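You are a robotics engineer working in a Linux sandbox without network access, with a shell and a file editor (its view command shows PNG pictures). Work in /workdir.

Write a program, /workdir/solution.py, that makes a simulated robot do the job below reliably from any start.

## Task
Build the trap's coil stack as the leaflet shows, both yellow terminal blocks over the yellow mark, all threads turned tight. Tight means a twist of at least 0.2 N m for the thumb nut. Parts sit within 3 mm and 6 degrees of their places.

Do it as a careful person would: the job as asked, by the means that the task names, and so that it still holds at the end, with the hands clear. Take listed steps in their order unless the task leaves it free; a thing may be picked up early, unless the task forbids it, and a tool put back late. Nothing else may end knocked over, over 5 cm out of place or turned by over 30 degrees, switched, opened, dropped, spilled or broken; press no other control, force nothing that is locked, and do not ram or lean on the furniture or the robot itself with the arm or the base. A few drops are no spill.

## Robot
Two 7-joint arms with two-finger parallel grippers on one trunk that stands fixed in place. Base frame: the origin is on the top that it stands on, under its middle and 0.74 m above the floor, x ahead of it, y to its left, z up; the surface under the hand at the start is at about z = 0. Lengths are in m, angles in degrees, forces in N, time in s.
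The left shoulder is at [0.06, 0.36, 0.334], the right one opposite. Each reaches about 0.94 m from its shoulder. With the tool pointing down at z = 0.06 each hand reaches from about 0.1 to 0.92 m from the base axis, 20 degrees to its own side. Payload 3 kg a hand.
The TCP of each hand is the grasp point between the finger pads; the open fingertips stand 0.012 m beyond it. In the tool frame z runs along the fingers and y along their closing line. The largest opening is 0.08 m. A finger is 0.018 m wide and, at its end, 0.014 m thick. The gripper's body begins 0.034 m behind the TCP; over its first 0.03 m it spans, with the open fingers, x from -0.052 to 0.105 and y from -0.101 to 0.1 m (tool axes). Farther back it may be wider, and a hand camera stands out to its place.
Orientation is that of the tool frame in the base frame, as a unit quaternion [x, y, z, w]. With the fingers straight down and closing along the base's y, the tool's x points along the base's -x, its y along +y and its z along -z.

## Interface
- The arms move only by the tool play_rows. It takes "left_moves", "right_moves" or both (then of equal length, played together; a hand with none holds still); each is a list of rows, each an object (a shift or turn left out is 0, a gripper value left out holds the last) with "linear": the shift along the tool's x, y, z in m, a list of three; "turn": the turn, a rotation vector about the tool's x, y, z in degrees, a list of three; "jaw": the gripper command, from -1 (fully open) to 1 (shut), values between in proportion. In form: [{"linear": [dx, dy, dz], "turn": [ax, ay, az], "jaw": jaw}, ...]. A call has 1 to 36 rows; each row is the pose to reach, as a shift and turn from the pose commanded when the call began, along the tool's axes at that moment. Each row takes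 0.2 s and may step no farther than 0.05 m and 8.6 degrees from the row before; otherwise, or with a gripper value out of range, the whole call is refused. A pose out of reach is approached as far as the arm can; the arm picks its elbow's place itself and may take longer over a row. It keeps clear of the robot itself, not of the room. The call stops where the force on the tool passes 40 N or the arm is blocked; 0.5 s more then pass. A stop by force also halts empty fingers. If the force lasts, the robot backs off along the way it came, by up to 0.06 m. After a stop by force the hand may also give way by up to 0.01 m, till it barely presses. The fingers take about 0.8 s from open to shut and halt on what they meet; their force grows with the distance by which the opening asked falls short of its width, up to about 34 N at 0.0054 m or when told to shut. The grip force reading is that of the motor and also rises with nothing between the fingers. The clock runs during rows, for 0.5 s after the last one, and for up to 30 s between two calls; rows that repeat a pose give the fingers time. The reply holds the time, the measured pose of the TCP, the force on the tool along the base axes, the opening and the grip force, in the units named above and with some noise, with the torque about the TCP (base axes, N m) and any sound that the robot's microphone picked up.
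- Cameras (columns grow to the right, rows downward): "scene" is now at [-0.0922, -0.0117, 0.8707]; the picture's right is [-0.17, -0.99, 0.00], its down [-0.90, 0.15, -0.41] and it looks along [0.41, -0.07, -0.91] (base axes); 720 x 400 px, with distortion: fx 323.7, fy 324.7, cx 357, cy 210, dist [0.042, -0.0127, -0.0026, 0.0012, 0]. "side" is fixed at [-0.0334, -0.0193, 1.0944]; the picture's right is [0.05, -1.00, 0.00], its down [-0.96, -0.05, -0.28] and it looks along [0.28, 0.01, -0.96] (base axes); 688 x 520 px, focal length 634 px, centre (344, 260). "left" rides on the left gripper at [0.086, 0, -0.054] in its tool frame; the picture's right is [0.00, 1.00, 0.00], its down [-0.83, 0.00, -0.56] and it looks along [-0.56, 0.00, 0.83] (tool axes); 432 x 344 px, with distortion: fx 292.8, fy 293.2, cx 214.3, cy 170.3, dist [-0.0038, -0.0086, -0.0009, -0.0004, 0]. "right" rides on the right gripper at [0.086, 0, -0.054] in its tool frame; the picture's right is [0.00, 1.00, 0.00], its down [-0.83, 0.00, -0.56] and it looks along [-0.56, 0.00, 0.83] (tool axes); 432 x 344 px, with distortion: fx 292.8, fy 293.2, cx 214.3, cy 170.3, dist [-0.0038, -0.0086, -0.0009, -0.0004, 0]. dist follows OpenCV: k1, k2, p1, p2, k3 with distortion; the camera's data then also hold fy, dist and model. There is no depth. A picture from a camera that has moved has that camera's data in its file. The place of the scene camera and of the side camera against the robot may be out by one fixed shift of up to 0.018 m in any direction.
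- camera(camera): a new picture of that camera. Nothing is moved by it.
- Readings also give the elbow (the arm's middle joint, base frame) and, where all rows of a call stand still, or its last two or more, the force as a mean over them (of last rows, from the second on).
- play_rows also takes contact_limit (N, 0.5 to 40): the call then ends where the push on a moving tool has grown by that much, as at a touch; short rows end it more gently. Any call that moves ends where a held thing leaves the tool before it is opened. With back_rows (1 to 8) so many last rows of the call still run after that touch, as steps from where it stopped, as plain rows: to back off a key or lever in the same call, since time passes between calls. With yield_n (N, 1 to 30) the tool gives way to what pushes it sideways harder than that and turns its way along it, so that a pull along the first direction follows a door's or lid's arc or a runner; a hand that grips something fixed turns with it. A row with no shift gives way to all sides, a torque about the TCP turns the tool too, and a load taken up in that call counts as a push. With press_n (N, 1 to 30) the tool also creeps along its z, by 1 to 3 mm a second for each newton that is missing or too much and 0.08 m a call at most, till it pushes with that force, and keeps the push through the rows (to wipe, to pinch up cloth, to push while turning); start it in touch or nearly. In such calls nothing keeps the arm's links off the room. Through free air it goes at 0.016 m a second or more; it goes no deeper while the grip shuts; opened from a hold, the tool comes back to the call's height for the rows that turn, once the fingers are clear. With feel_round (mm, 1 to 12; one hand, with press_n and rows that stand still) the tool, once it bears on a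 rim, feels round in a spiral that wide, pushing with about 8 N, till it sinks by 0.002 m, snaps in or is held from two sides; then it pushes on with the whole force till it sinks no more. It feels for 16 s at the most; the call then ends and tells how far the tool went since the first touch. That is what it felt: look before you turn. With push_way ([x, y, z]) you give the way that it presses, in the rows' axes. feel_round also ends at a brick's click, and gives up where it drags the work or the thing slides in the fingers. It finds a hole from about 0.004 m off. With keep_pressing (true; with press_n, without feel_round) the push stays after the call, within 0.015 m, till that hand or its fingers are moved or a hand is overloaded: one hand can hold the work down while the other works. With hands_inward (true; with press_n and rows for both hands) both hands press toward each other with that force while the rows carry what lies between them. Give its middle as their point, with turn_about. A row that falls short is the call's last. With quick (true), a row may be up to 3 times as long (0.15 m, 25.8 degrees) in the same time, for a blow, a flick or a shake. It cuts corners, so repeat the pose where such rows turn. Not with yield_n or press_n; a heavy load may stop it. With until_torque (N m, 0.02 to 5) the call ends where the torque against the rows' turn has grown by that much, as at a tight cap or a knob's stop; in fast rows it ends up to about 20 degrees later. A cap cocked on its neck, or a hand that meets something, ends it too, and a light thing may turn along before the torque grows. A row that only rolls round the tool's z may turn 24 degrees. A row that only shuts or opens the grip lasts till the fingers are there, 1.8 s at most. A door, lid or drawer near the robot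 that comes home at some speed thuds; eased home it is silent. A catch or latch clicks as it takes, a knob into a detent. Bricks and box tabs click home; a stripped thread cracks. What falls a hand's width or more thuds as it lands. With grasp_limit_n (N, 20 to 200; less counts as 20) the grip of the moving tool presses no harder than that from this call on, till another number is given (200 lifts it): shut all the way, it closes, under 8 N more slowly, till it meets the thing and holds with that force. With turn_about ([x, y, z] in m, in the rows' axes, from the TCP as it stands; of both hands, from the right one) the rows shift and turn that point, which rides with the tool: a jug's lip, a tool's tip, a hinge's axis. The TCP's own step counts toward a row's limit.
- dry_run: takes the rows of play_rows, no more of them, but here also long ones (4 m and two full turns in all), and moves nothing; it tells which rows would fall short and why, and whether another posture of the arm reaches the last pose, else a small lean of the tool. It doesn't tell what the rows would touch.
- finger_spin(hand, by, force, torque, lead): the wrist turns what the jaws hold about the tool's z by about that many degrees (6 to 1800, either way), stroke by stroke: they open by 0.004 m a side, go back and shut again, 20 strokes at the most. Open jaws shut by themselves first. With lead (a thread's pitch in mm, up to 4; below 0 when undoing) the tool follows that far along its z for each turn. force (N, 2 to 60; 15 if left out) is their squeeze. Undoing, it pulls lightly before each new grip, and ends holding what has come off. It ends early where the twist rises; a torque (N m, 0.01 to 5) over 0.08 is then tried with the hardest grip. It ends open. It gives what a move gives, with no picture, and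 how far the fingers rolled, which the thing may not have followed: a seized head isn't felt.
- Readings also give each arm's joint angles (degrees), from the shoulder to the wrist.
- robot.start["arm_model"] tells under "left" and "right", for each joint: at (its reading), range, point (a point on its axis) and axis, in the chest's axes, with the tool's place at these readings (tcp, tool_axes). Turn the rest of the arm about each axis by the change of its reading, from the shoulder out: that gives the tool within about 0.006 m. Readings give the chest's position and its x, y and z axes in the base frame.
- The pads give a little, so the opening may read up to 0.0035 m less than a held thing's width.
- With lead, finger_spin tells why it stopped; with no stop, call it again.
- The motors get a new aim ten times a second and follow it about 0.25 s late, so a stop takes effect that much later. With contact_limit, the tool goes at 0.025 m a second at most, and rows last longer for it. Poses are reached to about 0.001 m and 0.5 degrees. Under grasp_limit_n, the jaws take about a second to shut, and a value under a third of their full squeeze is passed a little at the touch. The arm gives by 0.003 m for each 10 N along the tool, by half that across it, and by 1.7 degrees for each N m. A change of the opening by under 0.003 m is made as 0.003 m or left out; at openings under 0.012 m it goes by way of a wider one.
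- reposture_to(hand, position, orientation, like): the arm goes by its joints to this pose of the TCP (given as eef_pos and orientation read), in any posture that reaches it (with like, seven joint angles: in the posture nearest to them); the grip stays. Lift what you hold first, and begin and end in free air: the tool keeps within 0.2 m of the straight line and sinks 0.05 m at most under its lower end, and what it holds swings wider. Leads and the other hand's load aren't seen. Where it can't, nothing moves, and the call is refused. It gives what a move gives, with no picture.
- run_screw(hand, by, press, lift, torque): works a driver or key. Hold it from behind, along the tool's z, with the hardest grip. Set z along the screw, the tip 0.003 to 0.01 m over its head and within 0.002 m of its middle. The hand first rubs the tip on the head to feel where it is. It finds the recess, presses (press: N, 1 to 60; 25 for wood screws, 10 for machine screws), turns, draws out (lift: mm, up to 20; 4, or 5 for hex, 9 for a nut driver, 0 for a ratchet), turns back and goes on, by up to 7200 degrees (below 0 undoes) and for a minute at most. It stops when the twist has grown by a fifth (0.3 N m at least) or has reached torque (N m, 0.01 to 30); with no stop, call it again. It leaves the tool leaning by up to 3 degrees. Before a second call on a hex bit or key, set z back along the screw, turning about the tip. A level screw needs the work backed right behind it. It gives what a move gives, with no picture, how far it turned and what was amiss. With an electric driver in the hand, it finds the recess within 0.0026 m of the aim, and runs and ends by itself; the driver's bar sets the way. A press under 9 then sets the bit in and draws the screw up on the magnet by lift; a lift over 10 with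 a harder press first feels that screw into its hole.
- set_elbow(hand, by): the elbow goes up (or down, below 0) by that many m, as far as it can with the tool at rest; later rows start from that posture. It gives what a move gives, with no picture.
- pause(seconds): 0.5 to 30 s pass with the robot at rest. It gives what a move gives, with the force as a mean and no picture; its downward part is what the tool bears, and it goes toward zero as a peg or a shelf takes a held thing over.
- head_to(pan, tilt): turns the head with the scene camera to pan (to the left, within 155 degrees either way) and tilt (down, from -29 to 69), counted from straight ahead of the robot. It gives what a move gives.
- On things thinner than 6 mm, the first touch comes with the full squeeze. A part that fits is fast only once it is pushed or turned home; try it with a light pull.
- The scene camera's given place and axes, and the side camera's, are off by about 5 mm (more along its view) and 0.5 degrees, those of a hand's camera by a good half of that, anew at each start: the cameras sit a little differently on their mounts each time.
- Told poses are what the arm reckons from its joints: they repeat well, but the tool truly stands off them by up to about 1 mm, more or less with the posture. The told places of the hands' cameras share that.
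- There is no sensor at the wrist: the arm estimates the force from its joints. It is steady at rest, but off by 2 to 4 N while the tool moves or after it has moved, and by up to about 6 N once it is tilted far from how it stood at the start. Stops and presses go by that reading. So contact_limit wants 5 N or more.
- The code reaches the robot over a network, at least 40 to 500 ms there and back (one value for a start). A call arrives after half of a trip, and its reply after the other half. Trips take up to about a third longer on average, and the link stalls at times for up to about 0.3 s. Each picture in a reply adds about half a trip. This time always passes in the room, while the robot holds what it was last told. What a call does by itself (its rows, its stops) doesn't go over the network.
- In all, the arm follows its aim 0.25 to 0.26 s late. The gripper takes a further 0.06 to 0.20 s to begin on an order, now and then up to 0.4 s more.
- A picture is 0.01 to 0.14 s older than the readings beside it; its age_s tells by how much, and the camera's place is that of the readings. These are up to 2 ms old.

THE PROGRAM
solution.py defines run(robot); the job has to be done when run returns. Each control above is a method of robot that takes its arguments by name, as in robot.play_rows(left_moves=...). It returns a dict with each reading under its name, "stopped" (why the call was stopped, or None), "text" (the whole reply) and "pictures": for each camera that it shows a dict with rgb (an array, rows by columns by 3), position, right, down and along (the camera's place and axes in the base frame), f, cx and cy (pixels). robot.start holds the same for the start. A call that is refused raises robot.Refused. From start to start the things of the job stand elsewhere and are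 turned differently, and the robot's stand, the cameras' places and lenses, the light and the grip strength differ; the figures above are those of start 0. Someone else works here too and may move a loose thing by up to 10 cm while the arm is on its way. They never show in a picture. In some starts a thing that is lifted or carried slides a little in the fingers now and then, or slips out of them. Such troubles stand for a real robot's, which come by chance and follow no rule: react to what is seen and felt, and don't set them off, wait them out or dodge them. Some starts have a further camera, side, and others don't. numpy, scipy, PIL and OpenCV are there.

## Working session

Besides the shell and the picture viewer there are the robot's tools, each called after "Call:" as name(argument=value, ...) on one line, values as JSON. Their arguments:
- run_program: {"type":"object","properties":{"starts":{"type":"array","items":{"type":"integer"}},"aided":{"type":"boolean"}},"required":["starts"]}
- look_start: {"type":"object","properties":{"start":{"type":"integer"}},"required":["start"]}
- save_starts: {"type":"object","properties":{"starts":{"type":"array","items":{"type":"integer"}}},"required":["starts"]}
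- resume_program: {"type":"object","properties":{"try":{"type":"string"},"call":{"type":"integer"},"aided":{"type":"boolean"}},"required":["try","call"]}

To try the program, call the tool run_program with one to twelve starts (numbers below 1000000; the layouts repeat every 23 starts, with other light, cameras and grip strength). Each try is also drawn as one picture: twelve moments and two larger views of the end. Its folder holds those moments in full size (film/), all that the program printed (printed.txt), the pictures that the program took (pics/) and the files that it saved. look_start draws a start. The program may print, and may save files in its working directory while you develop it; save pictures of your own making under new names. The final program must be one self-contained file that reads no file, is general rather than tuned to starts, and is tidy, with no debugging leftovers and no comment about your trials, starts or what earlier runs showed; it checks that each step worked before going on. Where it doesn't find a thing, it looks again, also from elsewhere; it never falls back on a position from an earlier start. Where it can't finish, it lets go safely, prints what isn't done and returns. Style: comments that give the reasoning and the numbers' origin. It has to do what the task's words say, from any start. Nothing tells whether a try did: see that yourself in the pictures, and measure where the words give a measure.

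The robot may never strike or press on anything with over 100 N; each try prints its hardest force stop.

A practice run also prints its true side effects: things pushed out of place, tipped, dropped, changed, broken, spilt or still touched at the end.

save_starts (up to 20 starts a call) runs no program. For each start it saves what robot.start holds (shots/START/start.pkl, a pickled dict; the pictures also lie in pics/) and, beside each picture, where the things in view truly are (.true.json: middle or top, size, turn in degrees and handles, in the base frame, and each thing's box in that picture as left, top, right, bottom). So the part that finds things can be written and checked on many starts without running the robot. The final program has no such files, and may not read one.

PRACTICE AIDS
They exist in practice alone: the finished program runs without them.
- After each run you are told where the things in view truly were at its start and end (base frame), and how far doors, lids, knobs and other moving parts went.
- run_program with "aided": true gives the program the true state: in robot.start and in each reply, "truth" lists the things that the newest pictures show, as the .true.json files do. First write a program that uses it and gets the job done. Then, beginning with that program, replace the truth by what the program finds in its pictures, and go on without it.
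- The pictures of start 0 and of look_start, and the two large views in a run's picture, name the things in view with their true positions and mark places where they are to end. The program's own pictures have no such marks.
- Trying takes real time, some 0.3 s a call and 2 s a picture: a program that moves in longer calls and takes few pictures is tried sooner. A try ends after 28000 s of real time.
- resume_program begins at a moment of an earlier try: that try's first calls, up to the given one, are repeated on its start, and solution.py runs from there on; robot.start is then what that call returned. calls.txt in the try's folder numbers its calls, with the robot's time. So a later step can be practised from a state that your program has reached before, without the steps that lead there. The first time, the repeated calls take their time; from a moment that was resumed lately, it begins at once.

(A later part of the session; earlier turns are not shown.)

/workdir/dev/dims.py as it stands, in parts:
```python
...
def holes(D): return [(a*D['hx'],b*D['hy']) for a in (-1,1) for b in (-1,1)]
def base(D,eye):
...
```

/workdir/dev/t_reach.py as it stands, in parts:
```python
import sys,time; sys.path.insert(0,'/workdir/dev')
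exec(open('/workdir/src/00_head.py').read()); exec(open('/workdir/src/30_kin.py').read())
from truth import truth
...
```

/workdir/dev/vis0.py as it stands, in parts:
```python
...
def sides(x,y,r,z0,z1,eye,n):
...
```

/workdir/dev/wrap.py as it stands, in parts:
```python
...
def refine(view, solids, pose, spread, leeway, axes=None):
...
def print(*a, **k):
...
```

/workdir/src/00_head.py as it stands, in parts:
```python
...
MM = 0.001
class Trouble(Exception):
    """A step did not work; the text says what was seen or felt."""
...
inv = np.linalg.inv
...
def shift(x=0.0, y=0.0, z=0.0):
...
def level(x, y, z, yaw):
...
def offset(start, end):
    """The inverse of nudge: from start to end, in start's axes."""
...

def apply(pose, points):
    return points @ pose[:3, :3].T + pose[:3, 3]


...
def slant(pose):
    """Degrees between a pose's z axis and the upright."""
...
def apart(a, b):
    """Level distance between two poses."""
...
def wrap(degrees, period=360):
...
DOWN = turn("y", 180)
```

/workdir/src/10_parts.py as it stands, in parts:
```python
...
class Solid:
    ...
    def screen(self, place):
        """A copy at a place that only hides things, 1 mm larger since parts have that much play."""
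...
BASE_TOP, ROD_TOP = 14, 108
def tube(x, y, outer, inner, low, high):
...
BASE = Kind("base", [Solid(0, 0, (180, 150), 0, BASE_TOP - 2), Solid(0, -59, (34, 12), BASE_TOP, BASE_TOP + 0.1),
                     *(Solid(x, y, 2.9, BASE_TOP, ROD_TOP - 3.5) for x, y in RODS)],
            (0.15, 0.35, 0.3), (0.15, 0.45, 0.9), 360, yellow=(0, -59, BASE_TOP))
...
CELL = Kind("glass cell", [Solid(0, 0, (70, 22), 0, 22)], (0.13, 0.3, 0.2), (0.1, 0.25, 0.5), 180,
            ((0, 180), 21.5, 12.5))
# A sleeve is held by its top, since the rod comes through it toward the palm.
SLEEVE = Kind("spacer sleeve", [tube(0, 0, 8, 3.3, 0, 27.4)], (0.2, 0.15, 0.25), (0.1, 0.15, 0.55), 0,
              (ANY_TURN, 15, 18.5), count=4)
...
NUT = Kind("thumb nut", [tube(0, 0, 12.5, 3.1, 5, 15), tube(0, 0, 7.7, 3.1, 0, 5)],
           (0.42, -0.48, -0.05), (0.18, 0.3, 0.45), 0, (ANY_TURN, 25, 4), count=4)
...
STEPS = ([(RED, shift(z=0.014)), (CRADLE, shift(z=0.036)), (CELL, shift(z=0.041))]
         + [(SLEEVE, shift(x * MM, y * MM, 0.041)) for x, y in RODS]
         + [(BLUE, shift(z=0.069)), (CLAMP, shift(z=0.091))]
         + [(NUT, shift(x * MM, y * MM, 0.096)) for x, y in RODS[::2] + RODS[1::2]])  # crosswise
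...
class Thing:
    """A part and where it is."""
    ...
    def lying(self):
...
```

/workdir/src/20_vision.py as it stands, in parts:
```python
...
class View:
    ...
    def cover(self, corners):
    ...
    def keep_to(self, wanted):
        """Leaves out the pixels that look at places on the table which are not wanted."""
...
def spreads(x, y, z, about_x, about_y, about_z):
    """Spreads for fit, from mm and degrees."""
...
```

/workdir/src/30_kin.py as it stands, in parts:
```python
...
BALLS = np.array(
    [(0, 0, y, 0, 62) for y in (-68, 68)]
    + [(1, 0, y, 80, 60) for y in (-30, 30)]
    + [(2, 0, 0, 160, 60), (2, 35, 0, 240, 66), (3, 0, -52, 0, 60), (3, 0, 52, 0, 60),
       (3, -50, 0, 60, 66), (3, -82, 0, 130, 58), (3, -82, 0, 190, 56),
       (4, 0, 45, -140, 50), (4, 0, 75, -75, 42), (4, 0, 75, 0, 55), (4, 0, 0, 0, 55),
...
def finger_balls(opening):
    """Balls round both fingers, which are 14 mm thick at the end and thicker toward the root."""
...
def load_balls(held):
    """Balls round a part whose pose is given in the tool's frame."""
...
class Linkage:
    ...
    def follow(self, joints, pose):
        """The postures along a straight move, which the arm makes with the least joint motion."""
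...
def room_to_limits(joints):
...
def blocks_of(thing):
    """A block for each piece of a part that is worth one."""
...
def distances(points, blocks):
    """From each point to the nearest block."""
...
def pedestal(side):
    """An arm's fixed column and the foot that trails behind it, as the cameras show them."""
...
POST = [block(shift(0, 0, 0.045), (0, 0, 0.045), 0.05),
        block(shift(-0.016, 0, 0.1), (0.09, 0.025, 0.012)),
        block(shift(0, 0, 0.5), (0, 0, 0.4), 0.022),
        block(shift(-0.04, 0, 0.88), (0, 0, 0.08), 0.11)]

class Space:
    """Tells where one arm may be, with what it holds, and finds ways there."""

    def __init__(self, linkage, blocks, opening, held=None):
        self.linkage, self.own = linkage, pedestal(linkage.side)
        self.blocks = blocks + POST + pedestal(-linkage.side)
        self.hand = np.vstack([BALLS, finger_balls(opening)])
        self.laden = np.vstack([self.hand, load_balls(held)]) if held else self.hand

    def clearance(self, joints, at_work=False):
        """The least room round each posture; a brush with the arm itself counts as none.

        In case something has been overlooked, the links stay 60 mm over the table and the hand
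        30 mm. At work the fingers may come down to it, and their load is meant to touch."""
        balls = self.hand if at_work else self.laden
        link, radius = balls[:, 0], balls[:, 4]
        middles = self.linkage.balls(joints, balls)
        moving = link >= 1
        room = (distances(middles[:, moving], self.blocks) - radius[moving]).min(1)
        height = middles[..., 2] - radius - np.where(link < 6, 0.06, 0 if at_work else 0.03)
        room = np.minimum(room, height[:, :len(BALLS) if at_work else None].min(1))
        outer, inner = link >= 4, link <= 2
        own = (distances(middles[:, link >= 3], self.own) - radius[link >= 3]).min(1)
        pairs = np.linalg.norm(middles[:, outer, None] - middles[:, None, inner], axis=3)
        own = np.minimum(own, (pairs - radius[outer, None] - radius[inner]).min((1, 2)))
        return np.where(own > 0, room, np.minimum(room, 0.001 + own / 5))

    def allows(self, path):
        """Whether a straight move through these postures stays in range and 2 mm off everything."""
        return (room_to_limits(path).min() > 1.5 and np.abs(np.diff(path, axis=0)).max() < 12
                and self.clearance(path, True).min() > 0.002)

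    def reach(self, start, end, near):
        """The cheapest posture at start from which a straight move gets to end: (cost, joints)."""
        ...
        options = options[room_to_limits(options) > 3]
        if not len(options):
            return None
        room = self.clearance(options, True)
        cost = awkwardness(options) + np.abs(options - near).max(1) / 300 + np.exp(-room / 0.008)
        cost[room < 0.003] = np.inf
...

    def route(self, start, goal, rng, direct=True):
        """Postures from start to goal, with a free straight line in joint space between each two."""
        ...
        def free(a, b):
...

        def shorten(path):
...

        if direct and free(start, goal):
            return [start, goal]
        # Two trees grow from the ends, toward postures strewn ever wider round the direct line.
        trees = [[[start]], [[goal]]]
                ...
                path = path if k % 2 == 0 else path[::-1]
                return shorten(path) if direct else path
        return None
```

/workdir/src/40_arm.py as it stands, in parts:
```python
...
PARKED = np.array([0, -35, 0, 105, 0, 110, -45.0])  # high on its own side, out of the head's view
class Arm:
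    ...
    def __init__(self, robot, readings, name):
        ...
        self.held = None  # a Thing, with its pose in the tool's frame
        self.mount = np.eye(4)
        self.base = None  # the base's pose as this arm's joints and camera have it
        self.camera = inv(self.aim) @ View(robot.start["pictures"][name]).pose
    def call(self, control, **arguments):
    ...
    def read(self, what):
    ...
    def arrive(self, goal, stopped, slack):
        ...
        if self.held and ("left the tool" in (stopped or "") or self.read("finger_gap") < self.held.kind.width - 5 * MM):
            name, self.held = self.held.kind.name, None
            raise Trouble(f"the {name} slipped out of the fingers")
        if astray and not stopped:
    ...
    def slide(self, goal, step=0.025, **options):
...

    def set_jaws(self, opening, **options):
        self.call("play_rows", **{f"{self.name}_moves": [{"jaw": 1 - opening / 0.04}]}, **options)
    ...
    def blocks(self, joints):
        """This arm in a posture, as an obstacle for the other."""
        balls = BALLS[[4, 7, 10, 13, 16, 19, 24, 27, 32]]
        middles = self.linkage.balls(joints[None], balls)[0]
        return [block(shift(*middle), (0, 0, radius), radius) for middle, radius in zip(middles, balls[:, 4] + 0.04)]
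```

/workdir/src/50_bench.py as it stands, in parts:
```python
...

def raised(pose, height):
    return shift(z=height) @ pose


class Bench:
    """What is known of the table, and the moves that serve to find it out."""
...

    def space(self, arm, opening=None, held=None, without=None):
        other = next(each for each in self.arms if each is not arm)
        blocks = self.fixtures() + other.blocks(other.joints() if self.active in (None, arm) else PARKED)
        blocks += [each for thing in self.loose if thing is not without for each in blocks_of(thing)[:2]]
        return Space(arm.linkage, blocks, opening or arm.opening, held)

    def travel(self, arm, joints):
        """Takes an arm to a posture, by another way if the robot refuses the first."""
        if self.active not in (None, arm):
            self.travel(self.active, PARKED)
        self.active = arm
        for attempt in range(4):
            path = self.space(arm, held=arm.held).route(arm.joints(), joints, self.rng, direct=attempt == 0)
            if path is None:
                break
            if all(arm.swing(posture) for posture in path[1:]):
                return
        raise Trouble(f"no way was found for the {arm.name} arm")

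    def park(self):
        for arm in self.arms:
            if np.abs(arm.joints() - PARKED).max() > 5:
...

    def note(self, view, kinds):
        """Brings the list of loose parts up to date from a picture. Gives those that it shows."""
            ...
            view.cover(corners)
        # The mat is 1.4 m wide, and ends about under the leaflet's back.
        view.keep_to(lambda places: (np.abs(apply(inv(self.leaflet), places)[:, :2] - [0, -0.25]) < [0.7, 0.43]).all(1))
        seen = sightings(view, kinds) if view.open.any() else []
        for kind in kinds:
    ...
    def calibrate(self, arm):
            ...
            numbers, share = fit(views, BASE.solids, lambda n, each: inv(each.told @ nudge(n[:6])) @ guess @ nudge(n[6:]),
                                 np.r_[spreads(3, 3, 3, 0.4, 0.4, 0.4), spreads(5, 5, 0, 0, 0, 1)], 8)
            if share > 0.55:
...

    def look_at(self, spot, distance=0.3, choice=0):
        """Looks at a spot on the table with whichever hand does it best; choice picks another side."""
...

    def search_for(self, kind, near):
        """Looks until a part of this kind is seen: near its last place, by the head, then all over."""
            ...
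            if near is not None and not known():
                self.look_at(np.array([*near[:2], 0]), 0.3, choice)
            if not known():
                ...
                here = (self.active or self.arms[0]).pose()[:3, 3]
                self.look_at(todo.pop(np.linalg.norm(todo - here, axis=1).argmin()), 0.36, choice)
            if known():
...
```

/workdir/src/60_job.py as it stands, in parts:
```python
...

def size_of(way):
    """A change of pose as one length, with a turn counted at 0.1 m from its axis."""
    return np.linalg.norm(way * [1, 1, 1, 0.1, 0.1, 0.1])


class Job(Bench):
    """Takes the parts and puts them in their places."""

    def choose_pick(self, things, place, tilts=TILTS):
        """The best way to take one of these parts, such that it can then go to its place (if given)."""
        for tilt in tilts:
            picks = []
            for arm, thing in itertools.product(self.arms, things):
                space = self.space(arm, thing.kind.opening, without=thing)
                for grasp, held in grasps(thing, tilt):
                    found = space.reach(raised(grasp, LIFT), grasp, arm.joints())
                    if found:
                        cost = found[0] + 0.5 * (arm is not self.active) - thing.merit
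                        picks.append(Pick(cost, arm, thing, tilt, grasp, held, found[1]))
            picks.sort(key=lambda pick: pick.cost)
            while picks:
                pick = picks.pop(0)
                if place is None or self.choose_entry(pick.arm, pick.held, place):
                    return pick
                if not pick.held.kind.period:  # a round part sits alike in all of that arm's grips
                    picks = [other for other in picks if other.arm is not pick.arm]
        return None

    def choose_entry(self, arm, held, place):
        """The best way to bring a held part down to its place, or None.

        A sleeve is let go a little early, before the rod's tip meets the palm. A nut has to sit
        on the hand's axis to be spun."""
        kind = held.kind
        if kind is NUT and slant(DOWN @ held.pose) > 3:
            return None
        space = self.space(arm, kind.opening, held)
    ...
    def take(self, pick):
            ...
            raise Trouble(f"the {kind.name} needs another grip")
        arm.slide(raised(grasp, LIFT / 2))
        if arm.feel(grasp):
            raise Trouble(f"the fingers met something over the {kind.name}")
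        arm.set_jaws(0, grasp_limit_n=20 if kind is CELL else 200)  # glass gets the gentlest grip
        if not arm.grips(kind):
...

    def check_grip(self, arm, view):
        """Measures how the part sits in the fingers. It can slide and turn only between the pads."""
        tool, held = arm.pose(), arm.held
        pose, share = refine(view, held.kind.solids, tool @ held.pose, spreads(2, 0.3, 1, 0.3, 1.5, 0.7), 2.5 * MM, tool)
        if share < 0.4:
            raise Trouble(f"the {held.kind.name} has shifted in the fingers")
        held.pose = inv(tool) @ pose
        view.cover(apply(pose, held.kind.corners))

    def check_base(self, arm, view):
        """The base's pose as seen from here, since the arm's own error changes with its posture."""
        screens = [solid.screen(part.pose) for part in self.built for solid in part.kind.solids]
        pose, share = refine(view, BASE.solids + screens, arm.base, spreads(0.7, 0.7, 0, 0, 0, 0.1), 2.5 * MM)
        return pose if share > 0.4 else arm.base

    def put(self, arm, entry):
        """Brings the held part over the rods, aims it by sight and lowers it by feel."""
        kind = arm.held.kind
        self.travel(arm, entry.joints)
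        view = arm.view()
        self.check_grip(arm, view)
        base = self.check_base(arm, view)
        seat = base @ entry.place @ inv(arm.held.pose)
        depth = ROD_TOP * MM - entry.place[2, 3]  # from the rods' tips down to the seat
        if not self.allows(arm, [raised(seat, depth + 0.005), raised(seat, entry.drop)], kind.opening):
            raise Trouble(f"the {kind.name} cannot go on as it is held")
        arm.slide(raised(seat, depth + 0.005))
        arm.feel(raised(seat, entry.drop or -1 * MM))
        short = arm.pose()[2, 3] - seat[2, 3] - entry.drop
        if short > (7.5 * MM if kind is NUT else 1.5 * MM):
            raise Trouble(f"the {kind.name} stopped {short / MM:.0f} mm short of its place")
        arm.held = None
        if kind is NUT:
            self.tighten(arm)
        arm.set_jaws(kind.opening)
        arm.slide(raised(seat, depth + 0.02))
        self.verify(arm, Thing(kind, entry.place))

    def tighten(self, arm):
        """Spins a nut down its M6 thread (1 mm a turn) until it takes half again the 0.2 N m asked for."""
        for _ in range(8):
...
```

```bash
cd /workdir; grep -B3 -A3 "was blocked" runs/011_start13/log.txt | cut -c1-230; python - <<'E'
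p='/workdir/src/30_kin.py'; s=open(p).read()
s=s.replace("""    [(0, 0, y, 0, 62) for y in (-68, 68)]
""","""    [(0, 0, y, z, 62) for y, z in ((-68, 0), (68, 0), (-30, -75), (30, -75))]
""")
a=s.index('class Space:'); b=s.index('    def allows(')
s=s[:a]+'''class Space:
    """Tells where one arm may be, with what it holds, and finds ways there.

    other: blocks for the other arm. barred: tool poses that the robot would not go to."""

    def __init__(self, linkage, blocks, other, opening, held=None, barred=()):
        self.linkage, self.barred = linkage, barred
        self.blocks, self.own, self.other = blocks + POST, pedestal(linkage.side), other + pedestal(-linkage.side)
        self.hand = np.vstack([BALLS, finger_balls(opening)])
        self.laden = np.vstack([self.hand, load_balls(held)]) if held else self.hand

    def clearance(self, joints, at_work=False):
        """The least room round each posture, less the 15 mm that the robot keeps from itself.

        In case something has been overlooked, the links stay 60 mm over the table and the hand
        30 mm. At work the fingers may come down to it, and their load is meant to touch."""
        balls = self.hand if at_work else self.laden
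        link, radius = balls[:, 0], balls[:, 4]
        middles = self.linkage.balls(joints, balls)

        def room(first_link, blocks):
            return (distances(middles[:, link >= first_link], blocks) - radius[link >= first_link]).min(1)

        height = middles[..., 2] - radius - np.where(link < 6, 0.06, 0 if at_work else 0.03)
        outer, inner = link >= 4, link <= 2
        pairs = np.linalg.norm(middles[:, outer, None] - middles[:, None, inner], axis=3)
        itself = [(pairs - radius[outer, None] - radius[inner]).min((1, 2)), room(3, self.own), room(2, self.other)]
        return np.min([room(1, self.blocks), height[:, :len(BALLS) if at_work else None].min(1),
                       np.min(itself, 0) - 0.015], 0)

'''+s[b:]
s=s.replace('''        if not len(options):
            return None
        room''','''        if not len(options) or any(size_of(offset(start, pose)) < 0.03 for pose in self.barred):
            return None
        room''')
s=s.replace("+ np.exp(-room / 0.008)","+ 3 * np.exp(-room / 0.012)")
s=s.replace('''        if direct and free(start, goal):
            return [start, goal]
''','''        if direct:  # straight there, or else over things
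            over = [self.linkage.follow(q, raised(self.linkage.tool(q), 0.08))[-1] for q in ends]
            for between in ([], over[:1], over[1:], over):
                path = [start, *between, goal]
                if all(room_to_limits(q) > 2 for q in between) and all(map(free, path, path[1:])):
                    return path
''')
s=s.replace('''                return shorten(path) if direct else path''','''                return shorten(path[:2])[:1] + shorten(path[1:]) if not direct else shorten(path)''')
s=s.replace('''                return shorten(path[:2])[:1] + shorten(path[1:]) if not direct else shorten(path)''','''                return shorten(path) if direct else path''')
open(p,'w').write(s)

p='/workdir/src/00_head.py'; s=open(p).read()
s=s.replace('''def apply(pose, points):''','''def size_of(way):
    """An offset as one length, with its turn counted at 0.1 m from the axis."""
    return np.linalg.norm(way * [1, 1, 1, 0.1, 0.1, 0.1])


def raised(pose, height):
    return shift(z=height) @ pose


def apply(pose, points):''')
open(p,'w').write(s)

p='/workdir/src/40_arm.py'; s=open(p).read()
s=s.replace("BALLS[[4, 7, 10, 13, 16, 19, 24, 27, 32]]","BALLS[[0, 1, 2, 3, 6, 8, 9, 12, 15, 18, 21, 26, 29, 34]]").replace("balls[:, 4] + 0.04)]","balls[:, 4] + 0.04 * (balls[:, 0] > 0))]")
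s=s.replace("        self.base = None  #","        self.barred = []  # tool poses that the robot refused or fell short of\n        self.base = None  #")
s=s.replace('''    def set_jaws(''','''    def feel_for_hole(self):
        """Spirals on what the part bears on until it sinks. Gives whether it sank."""
        start = self.pose()
        rows = [{"linear": [0, 0, 0]}] * 3
        self.call("play_rows", **{f"{self.name}_moves": rows}, press_n=8, feel_round=4, push_way=(-start[2, :3]).tolist())
        self.arrive(self.pose(), None, 4 * MM)
        return start[2, 3] - self.aim[2, 3] > 2 * MM

    def set_jaws(''')
open(p,'w').write(s)

p='/workdir/src/50_bench.py'; s=open(p).read()
s=s.replace('''def raised(pose, height):
    return shift(z=height) @ pose


''','')
a=s.index('    def space('); b=s.index('    def park(')
s=s[:a]+'''    def space(self, arm, opening=None, held=None, without=None):
        other = next(each for each in self.arms if each is not arm)
        blocks = self.fixtures() + [each for thing in self.loose if thing is not without for each in blocks_of(thing)[:2]]
        posture = PARKED if other is self.active else other.joints()
        return Space(arm.linkage, blocks, other.blocks(posture), opening or arm.opening, held, arm.barred)

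    def travel(self, arm, joints):
        """Takes an arm to a posture, by another way if the robot refuses the first."""
        if self.active not in (None, arm):
            self.travel(self.active, PARKED)
        self.active = arm
        for attempt in range(3):
            path = self.space(arm, held=arm.held).route(arm.joints(), joints, self.rng, direct=attempt == 0)
            if path is None:
                break
            if all(arm.swing(posture) for posture in path[1:]):
                return
        arm.barred.append(arm.linkage.tool(joints))
        raise Trouble(f"no way was found for the {arm.name} arm")

'''+s[b:]
s=s.replace("np.r_[spreads(3, 3, 3, 0.4, 0.4, 0.4)","np.r_[spreads(2.5, 2.5, 5, 0.4, 0.4, 0.4)")
a=s.index('    def look_at('); b=s.index('    def search_for(')
s=s[:a]+'''    def look_at(self, spot, distance, choice=0):
        """The arm that sees a spot best and its picture, or None. choice picks another side to look from."""
        for _ in range(3):
            options = [(*option, arm) for arm in self.arms for option in self.viewpoints(arm, spot, distance)]
            if not options:
                break
            best = min(options, key=lambda each: each[0])
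            _, joints, _, arm = min(options, key=lambda each: each[0] + abs(wrap(each[2] - best[2] - 110 * choice)) / 60)
            try:
                self.travel(arm, joints)
                return arm, arm.view()
            except Trouble as trouble:
                print(f"Looking from elsewhere: {trouble}.")
        return None

    def look_for_parts(self, spot, distance=0.3, choice=0):
        look = self.look_at(np.array([*spot[:2], 0]), distance, choice)
        if look:
            self.note(look[1], self.wanted())

'''+s[b:]
s=s.replace("self.look_at(np.array([*near[:2], 0]), 0.3, choice)","self.look_for_parts(near, 0.3, choice)").replace("self.look_at(todo.pop(","self.look_for_parts(todo.pop(")
open(p,'w').write(s)

p='/workdir/src/60_job.py'; s=open(p).read()
s=s.replace('''def size_of(way):
    """A change of pose as one length, with a turn counted at 0.1 m from its axis."""
    return np.linalg.norm(way * [1, 1, 1, 0.1, 0.1, 0.1])


''','')
a=s.index('    def choose_pick('); b=s.index('    def choose_entry(')
s=s[:a]+'''    def choose_pick(self, things, place, tilts=TILTS):
        """The best way to take one of these parts; if a place is given, with the way on to there."""
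        best = None
        for tilt in tilts:
            if best and best.cost < 2.5 + abs(tilt) / 15:  # good enough that more lean cannot pay
                break
            picks = []
            for arm, thing in itertools.product(self.arms, things):
                space = self.space(arm, thing.kind.opening, without=thing)
                for grasp, held in grasps(thing, tilt):
                    found = space.reach(raised(grasp, LIFT), grasp, arm.joints())
                    if found:
                        cost = found[0] + abs(tilt) / 15 + 0.5 * (arm is not self.active) - thing.merit
                        picks.append(Pick(cost, arm, thing, tilt, grasp, held, found[1]))
            entries = {}
            for pick in sorted(picks, key=lambda each: each.cost):
                if place is not None:
                    key = (pick.arm, pick.held.pose[2:3, :3].round(2).tobytes() if not pick.held.kind.period else id(pick))
                    if key not in entries:
                        entries[key] = self.choose_entry(pick.arm, pick.held, place)
                    if entries[key] is None:
                        continue
                    pick = pick._replace(cost=pick.cost + entries[key].cost / 2)
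                if best is None or pick.cost < best.cost:
                    best = pick
        return best

'''+s[b:]
s=s.replace('''key = (pick.arm, pick.held.pose[2:3, :3].round(2).tobytes() if not pick.held.kind.period else id(pick))''','''# A round part sits alike in all of an arm's grips, so one entry tells for all.
                    key = id(pick) if pick.held.kind.period else (pick.arm, pick.thing.lying())''')
a=s.index('    def check_grip(')
s=s[:a]+'''    def check_grip(self, arm, view):
        """Measures how the part sits in the fingers. It can slide and turn only between the pads."""
        tool, held = arm.pose(), arm.held
        grooved = not held.kind.period and slant(DOWN @ held.pose) < 5  # the pads' grooves centre it
        spread = spreads(0.15, 0.3, 2, 0.3, 0.3, 0) if grooved else spreads(2, 0.3, 1, 0.3, 1.5, 0.7)
        pose, share = refine(view, held.kind.solids, tool @ held.pose, spread, 2.5 * MM, tool)
        if share < 0.4:
            raise Trouble(f"the {held.kind.name} has shifted in the fingers")
        held.pose = inv(tool) @ pose
        view.cover(apply(pose, held.kind.corners))

    def screens(self):
        return [solid.screen(part.pose) for part in self.built for solid in part.kind.solids]

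    def check_base(self, arm, view):
        """The base's pose as seen from here, since the arm's own error changes with its posture."""
        pose, share = refine(view, BASE.solids + self.screens(), arm.base, spreads(1.5, 1.5, 0.5, 0, 0, 0.3), 3.5 * MM)
        return pose if share > 0.5 else arm.base

    def put(self, arm, entry):
        """Brings the held part over the rods, aims it by sight and lowers it by feel."""
        kind = arm.held.kind
        self.travel(arm, entry.joints)
        over = HOVER - entry.place[2, 3]
        for _ in range(3):
            view = arm.view()
            self.check_grip(arm, view)
            seat = self.check_base(arm, view) @ entry.place @ inv(arm.held.pose)
            if not self.allows(arm, [raised(seat, over - 0.015), raised(seat, entry.drop)], kind.opening):
                raise Trouble(f"the {kind.name} cannot go on as it is held")
            if self.lower(arm, seat, entry):
                break
            print(f"The {kind.name} did not go on; aiming anew.")
            arm.slide(raised(arm.aim, seat[2, 3] + over - arm.aim[2, 3]))
        else:
            raise Trouble(f"the {kind.name} does not go on")
        arm.held = None
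        if kind is NUT:
            self.tighten(arm)
        arm.set_jaws(kind.opening)
        arm.slide(raised(arm.aim, seat[2, 3] + over - arm.aim[2, 3]))

    def lower(self, arm, seat, entry):
        """Lowers the held part over the rods' tips, or into the pocket, and on to its seat."""
        kind = arm.held.kind
        mouth = 0.011 if kind is CELL else ROD_TOP * MM - entry.place[2, 3]  # over the seat
        end = 0.006 if kind is NUT else entry.drop  # a nut's thread takes 6 mm over its seat

        def height():
            return arm.pose()[2, 3] - seat[2, 3]

        def down_to(level, newtons):  # a stop leaves the hand where the rods have drawn it
            return arm.feel(raised(arm.aim, seat[2, 3] + level - arm.aim[2, 3]), newtons)

        arm.slide(raised(seat, mouth + 0.005))
        # The rods' tips taper over 3.5 mm; a part that stops on them twice is not over its holes.
        if all(down_to(mouth - 0.007, 7) and height() > mouth - 0.004 for _ in range(2)):
            if not arm.feel_for_hole():
                return False
        for _ in range(4):
            if height() > end + 0.5 * MM:
                down_to(end - 1 * MM, 7 if kind in (CELL, NUT) else 12)
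        return height() < end + 1.5 * MM

    def tighten(self, arm):
        """Spins a nut down its M6 thread (1 mm a turn) until it takes half again the 0.2 N m asked for."""
        for _ in range(6):
            stopped = arm.call("finger_spin", hand=arm.name, by=1800, force=15, torque=0.3, lead=1.0)["stopped"]
            arm.aim = arm.pose()
            if stopped:
                break
        if "torque" not in (stopped or ""):
            raise Trouble(f"a nut did not come tight: {stopped or 'it kept turning'}")

    def sits(self, arm, view, part):
        """Whether the picture shows the part in its place."""
        place = self.check_base(arm, view) @ part.pose
        pose, share = refine(view, part.kind.solids, place, spreads(0.7, 0.7, 2, 0.5, 0.5, 0.5), 3 * MM)
        error = offset(place, pose)
        return share > 0.45 and np.linalg.norm(error[:3]) < 3.5 * MM and np.linalg.norm(error[3:]) < math.radians(4)

    def verify(self, arm, part):
        """Checks by sight that a part is in its place, from up to three sides."""
        if self.sits(arm, arm.view(), part):
            return True
        for choice in (1, 2):
            look = self.look_at(apply(self.base, part.pose[:3, 3]), 0.19, choice)
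            if look and self.sits(*look, part):
                return True
        return False

    def set_down(self, arm, place):
        """Puts the held part on a free spot from which an upright hand can take it afresh."""
        held, space = arm.held, self.space(arm, arm.held.kind.opening, arm.held)
        spots = np.array(list(itertools.product(np.arange(0.24, 0.62, 0.03), np.arange(-0.54, 0.55, 0.03), [0.01])))
        room = distances(spots, space.blocks + space.own + space.other) - held.kind.radius
        spots = spots[(room > 0.03) & self.on_mat(spots, -0.1)]
        cost = np.linalg.norm(spots - arm.aim[:3, 3], axis=1) - 3 * np.minimum(room[(room > 0.03)][:len(spots)], 0.07)
        raise NotImplementedError

'''
s=s[:s.index('    def set_down(')]+'''    def set_down(self, arm, place):
        """Puts the held part on a free spot from which an upright hand can take it afresh."""
        held, kind = arm.held, arm.held.kind
        space = self.space(arm, kind.opening, held)
        spots = np.array(list(itertools.product(np.arange(0.24, 0.62, 0.04), np.arange(-0.52, 0.53, 0.04), [0.01])))
        room = distances(spots, space.blocks + space.own + space.other) - kind.radius
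        cost = np.linalg.norm(spots - arm.aim[:3, 3], axis=1) - 6 * np.minimum(room, 0.07)
        usable = (room > 0.02) & (apply(inv(self.leaflet), spots)[:, 1] < 0) & self.on_mat(spots)
        for x, y, _ in spots[usable][cost[usable].argsort()]:
            options = []
            for yaw in range(0, 360, 30):
                seat = level(x, y, 0, yaw) @ inv(held.pose)
                found = space.reach(raised(seat, LIFT), seat, arm.joints())
                if found:
                    options.append((*found, seat))
            if not options:
                continue
            _, joints, seat = min(options, key=lambda each: each[0])
            thing = Thing(kind, seat @ held.pose)
            if place is None or self.choose_pick([thing], place, tilts=[0]):
                break
        else:
            raise Trouble(f"there is no room to set the {kind.name} down")
        self.travel(arm, joints)
        for _ in range(3):  # until the table bears it
            if not arm.feel(raised(seat, -2 * MM)) or arm.aim[2, 3] < seat[2, 3] + 3 * MM:
                break
        arm.held = None
        arm.set_jaws(kind.opening)
        arm.slide(raised(seat, LIFT))
        self.loose.append(thing)

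    def rise(self, arm):
        """Goes straight up out of the parts, or off the rods."""
        if arm.held is None and arm.read("finger_force") > 8:
            arm.set_jaws(min(0.08, arm.read("finger_gap") + 0.015))
        near_rods = apart(arm.aim, self.base) < 0.17
        short = (HOVER + 0.03 if near_rods else 0.085) - arm.aim[2, 3]
        if short > 5 * MM:
            arm.slide(raised(arm.aim, short))

    def attempt(self, kind, place):
        """One go at a step. Gives whether the part is then in its place."""
        if not any(thing.kind is kind for thing in self.loose):
            self.search_for(kind, self.last_seen)
        things = [thing for thing in self.loose if thing.kind is kind]
        pick = self.choose_pick(things, place) or self.choose_pick(things, None)
        if pick is None:
            self.loose = [thing for thing in self.loose if thing.kind is not kind]
            raise Trouble(f"neither arm can reach the {kind.name}")
        self.last_seen = pick.thing.pose[:3, 3]
        self.take(pick)
        entry = self.choose_entry(pick.arm, pick.arm.held, place)
        if entry is None:
            self.set_down(pick.arm, place)
            return False
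        self.put(pick.arm, entry)
        if not self.verify(pick.arm, Thing(kind, entry.place)):
            self.last_seen = self.base[:3, 3]
            raise Trouble(f"the {kind.name} does not show in its place")
        return True

    def recover(self, kind, place):
        """Frees the hand after some trouble. Gives whether the part has ended in its place after all."""
        arm = self.active
        if arm is None:
            return False
        lost, arm.lost_at = arm.lost_at, None
        self.rise(arm)
        if arm.held:
            self.set_down(arm, place)
        elif lost is not None:
            self.last_seen = lost[:3, 3]
            if apart(lost, self.base @ place) < 0.05 and kind is not NUT and self.verify(arm, Thing(kind, place)):
                return True
            self.look_for_parts(self.last_seen)
        return False

    def do_step(self, kind, place):
        self.last_seen, troubled = None, False
        for _ in range(24):
            try:
                if self.recover(kind, place) if troubled else self.attempt(kind, place):
                    self.built.append(Thing(kind, place))
                    return
                troubled = False
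            except Trouble as trouble:
                print(f"Trying again: {trouble}.")
                troubled = True
        raise Trouble(f"the {kind.name} could not be put on")


def run(robot):
    job = Job(robot)
    try:
        job.survey()
        for kind, place in STEPS:
            job.do_step(kind, place)
        job.park()
    except Trouble as trouble:
        print(f"Not done: {trouble}.")
'''
s=s.replace('''        arm.slide(raised(grasp, LIFT / 2))
        if arm.feel(grasp):
            raise Trouble(f"the fingers met something over the {kind.name}")
''','''        arm.barred.append(raised(pick.grasp, LIFT))  # not to be tried again if the way down fails
        arm.slide(raised(grasp, LIFT / 2))
        if arm.feel(grasp) and arm.feel(grasp):
            raise Trouble(f"the fingers met something over the {kind.name}")
        arm.barred.pop()
''')
open(p,'w').write(s)
p='/workdir/src/40_arm.py'; s=open(p).read()
s=s.replace('''            name, self.held = self.held.kind.name, None
''','''            name, self.held, self.lost_at = self.held.kind.name, None, self.pose()
''').replace("        self.mount = np.eye(4)\n","        self.lost_at = None  # the tool's pose when a part slipped out\n        self.mount = np.eye(4)\n")
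open(p,'w').write(s)
p='/workdir/src/50_bench.py'; s=open(p).read()
s=s.replace('''        # The mat is 1.4 m wide, and ends about under the leaflet's back.
        view.keep_to(lambda places: (np.abs(apply(inv(self.leaflet), places)[:, :2] - [0, -0.25]) < [0.7, 0.43]).all(1))
''','''        view.keep_to(self.on_mat)
''').replace('''    def note(self''','''    def on_mat(self, places):
        """The mat is 1.4 m wide, and ends about under the leaflet's back."""
        return (np.abs(apply(inv(self.leaflet), places)[:, :2] - [0, -0.25]) < [0.7, 0.43]).all(1)

    def note(self''')
open(p,'w').write(s)
p='/workdir/src/10_parts.py'; s=open(p).read()
s=s.replace("tube(0, 0, 8, 3.3, 0, 27.4)","tube(0, 0, 8, 3.9, 0, 27.6)")
open(p,'w').write(s)
E
export OMP_NUM_THREADS=1; (timeout 570 python dev/fake.py 0 2 4 6 8 10 12 14 16 18 20 22 >/tmp/a 2>&1 & timeout 570 python dev/fake.py 1 3 5 7 9 11 13 15 17 19 21 >/tmp/b 2>&1; wait); cat /tmp/a /tmp/b | sed 's/views 2[0-9] //g'
```

```text
[ 132.4|   102]   route (0.9s) 5 postures
[ 137.2|   104] #78 repost r  p=[510.  -82.5 360.8] F=[1.3, -0.2, 0.6] gap=50.0/0.1 dq=0.5 q=[  16.  -11.   24.  154.   29.  -24. -128.]  
[ 141.0|   107] #79 repost r  p=[237.5 -32.1 265.7] F=[-0.1, -0.5, 1.3] gap=50.0/0.0 dq=1.0 q=[ 29. -27.  11. 168. -88. -19. -74.]  
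[ 145.6|   110] #80 repost r  p=[  38.9 -101.2  123. ] F=[0.6, -0.7, -1.3] gap=50.0/0.0 dq=10.4 q=[  29.  -27.   64.  170. -119.  -13.   93.]  stopped (right hand): the arm was blocked (arm near the robot's body); the commanded po
[ 145.6|   110] PRINT TROUBLE foot 0.02 the right arm was stopped on its way: stopped (right hand): the arm was blocked (arm near the robot's body); the commanded pose is now the measured one
[ 145.6|   110]   route (0.0s) 3 postures
[ 150.7|   114] #81 repost r  p=[264.3 -55.9 140.8] F=[-0.8, 0.5, -0.4] gap=50.0/0.1 dq=3.4 q=[ 14. -11.  39. 167. -57.   8. -85.]  
[ 153.1|   116] #82 repost r  p=[345.1  31.4 185.7] F=[-0.5, -1.1, -0.7] gap=50.0/0.0 dq=3.9 q=[  20.   -0.   34.  147.  -26.   23. -139.]  
0 13s 39 red:r/2.3/2.5 cra:r/1.6/1.9 cel:r/1.8/2.6 sle:r/1.3/2.0/d6 sle:r/1.3/2.0/d6 sle:r/1.4/2.1/d6 sle:r-15/2.5/1.9/d6 blu:r/1.1/1.1 pla:l/2.0/1.8 nut:l/1.6/2.4 nut:l/1.5/2.4 nut:r/2.1/2.3 nut:r/3.0/2.9
2 13s 43 red:r/2.4/2.5 cra:l/3.3/2.8 cel:l/1.8/3.0 sle:l/1.2/2.1/d6 sle:r/2.3/1.9/d6 sle:r30/4.2/1.7/d6 ? blu:r/0.9/1.4 pla:r/1.6/1.9 nut:r/1.9/2.3 nut:r/1.9/2.3 nut:l/2.5/2.9 nut:l/1.9/3.0
4 12s 45 red:l/2.7/2.2 cra:l/1.5/2.1 cel:l/1.4/2.4 sle:l/1.3/2.0/d6 sle:l/1.9/1.9/d6 sle:r/2.2/2.2/d6 sle:r-15/3.0/1.9/d6 blu:r/1.3/1.2 pla:r/1.2/1.9 nut:l/2.3/2.4 nut:l/1.5/2.3 nut:r/3.9/2.6 ?
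6 18s 41 red:r/2.3/2.2 cra:r/1.6/1.9 cel:l/3.5/2.4 sle:r/2.3/1.9/d6 sle:r-15/3.4/1.8/d6 sle:r30/4.6/1.7/d6 sle:r30/4.0/1.8/d6 blu:r/0.9/1.2 pla:l/2.4/1.9 nut:l/1.4/2.3 nut:l/1.7/3.0 nut:l/1.9/2.3 nut:l-15/2.2RELAY
8 14s 45 red:l/2.6/2.2 cra:l/1.8/1.9 cel:r/3.6/3.2 sle:r/1.8/2.7/d6 sle:r/1.7/2.0/d6 sle:l/2.1/2.0/d6 sle:l/1.7/2.0/d6 blu:r/2.8/2.4 pla:r-15/5.3/2.3 nut:r/1.6/2.8 nut:l/2.4/2.3 nut:r/3.1/2.5 nut:r/4.5/5.1
10 12s 47 red:r/2.7/2.7 cra:l/2.9/2.5 cel:l/2.6/3.1 sle:l/1.3/2.1/d6 sle:l/1.5/2.5/d6 sle:r/2.2/2.1/d6 sle:l/4.4/3.0/d6 blu:r/1.9/1.1 pla:l-15/3.7/2.3 nut:l/1.5/2.4 nut:r/2.1/2.3 nut:r/1.6/2.3 nut:r/1.8/2.3
12 19s 45 red:l/2.4/2.6 cra:l/1.5/2.3 cel:l/1.6/2.9 sle:l/1.2/2.1/d6 sle:l/1.2/2.1/d6 sle:l/1.7/3.2/d6 sle:r/2.1/2.0/d6 blu:l/2.0/1.8 pla:l/3.0/2.6 nut:l/2.0/2.5 nut:r/2.9/2.4 thumb nut TROUBLE no way was found for the right arm thumb nut TROUBLE no way was found for the right arm
14 13s 47 red:r/2.4/2.5 cra:r/1.8/1.8 cel:l/2.6/2.7 sle:r/2.1/2.0/d6 sle:r/1.3/1.9/d6 sle:r/1.9/1.9/d6 sle:l15/3.5/1.5/d6 blu:l/0.9/1.3 pla:l/1.3/2.0 nut:l/1.7/2.3 nut:l/2.1/2.9 nut:l/2.1/2.4 nut:l/2.2/2.4
16 15s 45 red:l/2.5/2.4 cra:l/1.4/1.8 cel:r-15/3.9/3.2 sle:r/1.6/2.5/d6 sle:r/1.5/2.2/d6 sle:r/1.9/2.5/d6 sle:r-15/3.2/2.7/d6 blu:r45/7.4RELAY pla:r/1.8/2.7 nut:r/1.7/3.0 nut:l/2.3/2.3 nut:l/1.7/2.4 nut:r/5.0/5.1
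18 10s 42 red:l/2.2/2.3 cra:l/1.2/2.1 cel:l-15/7.3/2.5 sle:l/1.2/1.9/d6 sle:l/1.8/2.0/d6 sle:l/1.9/2.0/d6 sle:r/3.1/4.4/d6 blu:r/1.3/1.9 pla:l/3.4/1.9 nut:r/2.5/2.9 nut:r/2.6/3.0 nut:r/3.2/2.5 ?
20 13s 45 red:r/2.9/2.2 cra:l/1.9/1.8 cel:l/1.7/2.3 sle:l/1.2/2.0/d6 sle:l/1.4/1.9/d6 sle:r/2.0/2.0/d6 sle:r/1.7/2.5/d6 blu:r/1.5/1.2 pla:l/2.2/1.8 nut:r/2.2/2.4 nut:r/1.5/2.3 nut:r/3.4/2.5 nut:r/3.6/3.2
22 18s 48 red:l/3.8/3.2 cra:r/2.2/2.1 cel:l/2.6/3.1 sle:l/1.7/2.0/d6 sle:r/2.4/2.0/d6 sle:l15/3.6/2.4/d6 sle:l15/2.7/1.7/d6 blu:l/1.5/2.3 pla:r/2.6/1.8 nut:r/1.6/2.5 nut:r/1.6/2.4 nut:r/1.8/2.4 nut:l15/2.4RELAY
1 14s 42 red:r/2.4/2.3 cra:r/1.9/1.9 cel:l/2.3/2.6 sle:l/1.4/1.9/d6 sle:r/2.4/2.0/d6 sle:r/2.0/2.1/d6 sle:l/3.4/2.3/d6 blu:l/1.5/2.0 pla:l/1.3/1.9 nut:l/1.6/2.3 nut:l/3.0/2.9 nut:r/3.5/2.4 thumb nut NONE
3 15s 36 red:r/2.9/3.1 cra:r/2.9/2.6 glass cell NONE sle:r/1.8/2.9/d6 sle:r/1.4/2.0/d6 sle:r/1.6/2.6/d6 sle:l/2.5/2.0/d6 blu:l/1.0/1.3 pla:l/1.9/1.9 nut:l/1.8/2.2 nut:r/2.5/2.8 nut:r/3.8/2.7 nut:r/6.0/5.5
5 12s 42 red:r/3.3/2.7 cra:r/1.4/2.1 cel:r/1.7/2.4 sle:r/1.3/2.1/d6 sle:r/1.4/2.0/d6 sle:l/1.9/2.0/d6 sle:r-30/4.7/1.8/d6 blu:r/0.8/1.2 pla:r/1.3/2.0 nut:l/2.3/2.3 nut:l/1.8/2.3 nut:l/2.0/2.4 nut:r/4.5/3.3
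7 13s 37 red:l/2.3/2.2 cra:l/1.4/1.9 cel:r/2.8/3.1 sle:r/1.6/2.5/d6 sle:r/1.3/2.1/d6 sle:r/1.7/2.8/d6 sle:r-15/2.7/2.7/d6 blu:r/1.4/1.9 pla:l/2.1/1.9 nut:r/2.9/2.9 nut:r/3.7/3.3 nut:l15/2.9RELAY ?
9 13s 37 red:r15/2.4RELAY cra:l/2.5/2.6 cel:l15/3.5/2.4 sle:l/1.3/2.0/d6 sle:l/1.6/2.5/d6 sle:l/2.8/4.5/d6 sle:l-15/4.5/2.0/d6 blu:l/1.6/2.1 pla:l/1.6/2.7 nut:l/1.5/2.3 nut:r/2.3/2.5 nut:r/1.8/2.4 nut:l/2.5/3.0
11 14s 41 red:r-15/3.4RELAY cra:r/1.7/1.9 cel:r/2.4/2.6 sle:r/1.7/2.0/d6 sle:r/1.5/2.0/d6 sle:r/1.9/2.0/d6 sle:r/2.3/2.5/d6 blu:l/1.8/1.3 pla:l/2.0/1.9 nut:l/1.5/2.3 nut:l/2.0/2.3 nut:r/4.1/2.6 thumb nut NONE
13 15s 44 red:r15/2.7RELAY cra:r/1.5/2.3 cel:r/1.7/2.6 sle:r/1.4/2.0/d6 sle:l/1.9/1.9/d6 sle:l/2.3/2.0/d6 sle:l45/5.4/1.7/d6 blu:r/1.7/1.2 pla:l/2.2/1.9 nut:l/1.5/2.3 nut:l/1.5/2.4 nut:l/2.0/2.4 nut:l-15/2.0RELAY
15 12s 45 red:l/4.2/2.9 cra:l/2.1/2.5 cel:l/2.0/3.2 sle:l/1.4/2.0/d6 sle:l/1.8/2.5/d6 sle:r/2.5/2.0/d6 sle:r-15/2.5/1.6/d6 blu:l30/3.6RELAY pla:r/2.4/1.9 nut:r/1.2/2.2 nut:r/1.6/2.4 nut:r/1.7/2.3 nut:r/2.4/2.3
17 13s 45 red:l/2.4/2.2 cra:r/2.0/1.9 cel:l/2.9/2.7 sle:l/1.2/2.0/d6 sle:l/1.2/2.1/d6 sle:r-15/3.9/1.7/d6 sle:r45/6.6/2.2/d6 blu:r/1.2/1.6 pla:r/1.5/1.9 nut:r/2.0/2.3 nut:r/2.5/2.4 nut:l/2.3/2.4 nut:l/1.9/2.3
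19 22s 37 red:r15/2.5RELAY cra:r/2.8/1.9 cel:r/1.6/2.6 sle:r/1.3/2.1/d6 sle:r/1.4/2.0/d6 sle:r/1.5/2.1/d6 sle:r45/5.3/2.2/d6 blu:l/1.6/1.2 pla:l/1.9/1.9 nut:l/1.6/2.4 nut:l/2.2/3.0 nut:l15/3.3RELAY nut:l30/4.6RELAY
21 10s 41 red:r/2.4/2.6 cra:l/2.2/2.4 cel:l/1.8/3.1 sle:l/1.4/2.1/d6 sle:l/2.1/2.5/d6 sle:l/3.4/4.5/d6 ? blu:r/1.8/1.5 pla:r/1.4/1.8 nut:r/1.5/2.2 nut:r/3.3/2.6 nut:l/2.5/2.9 nut:l/1.9/3.0
```

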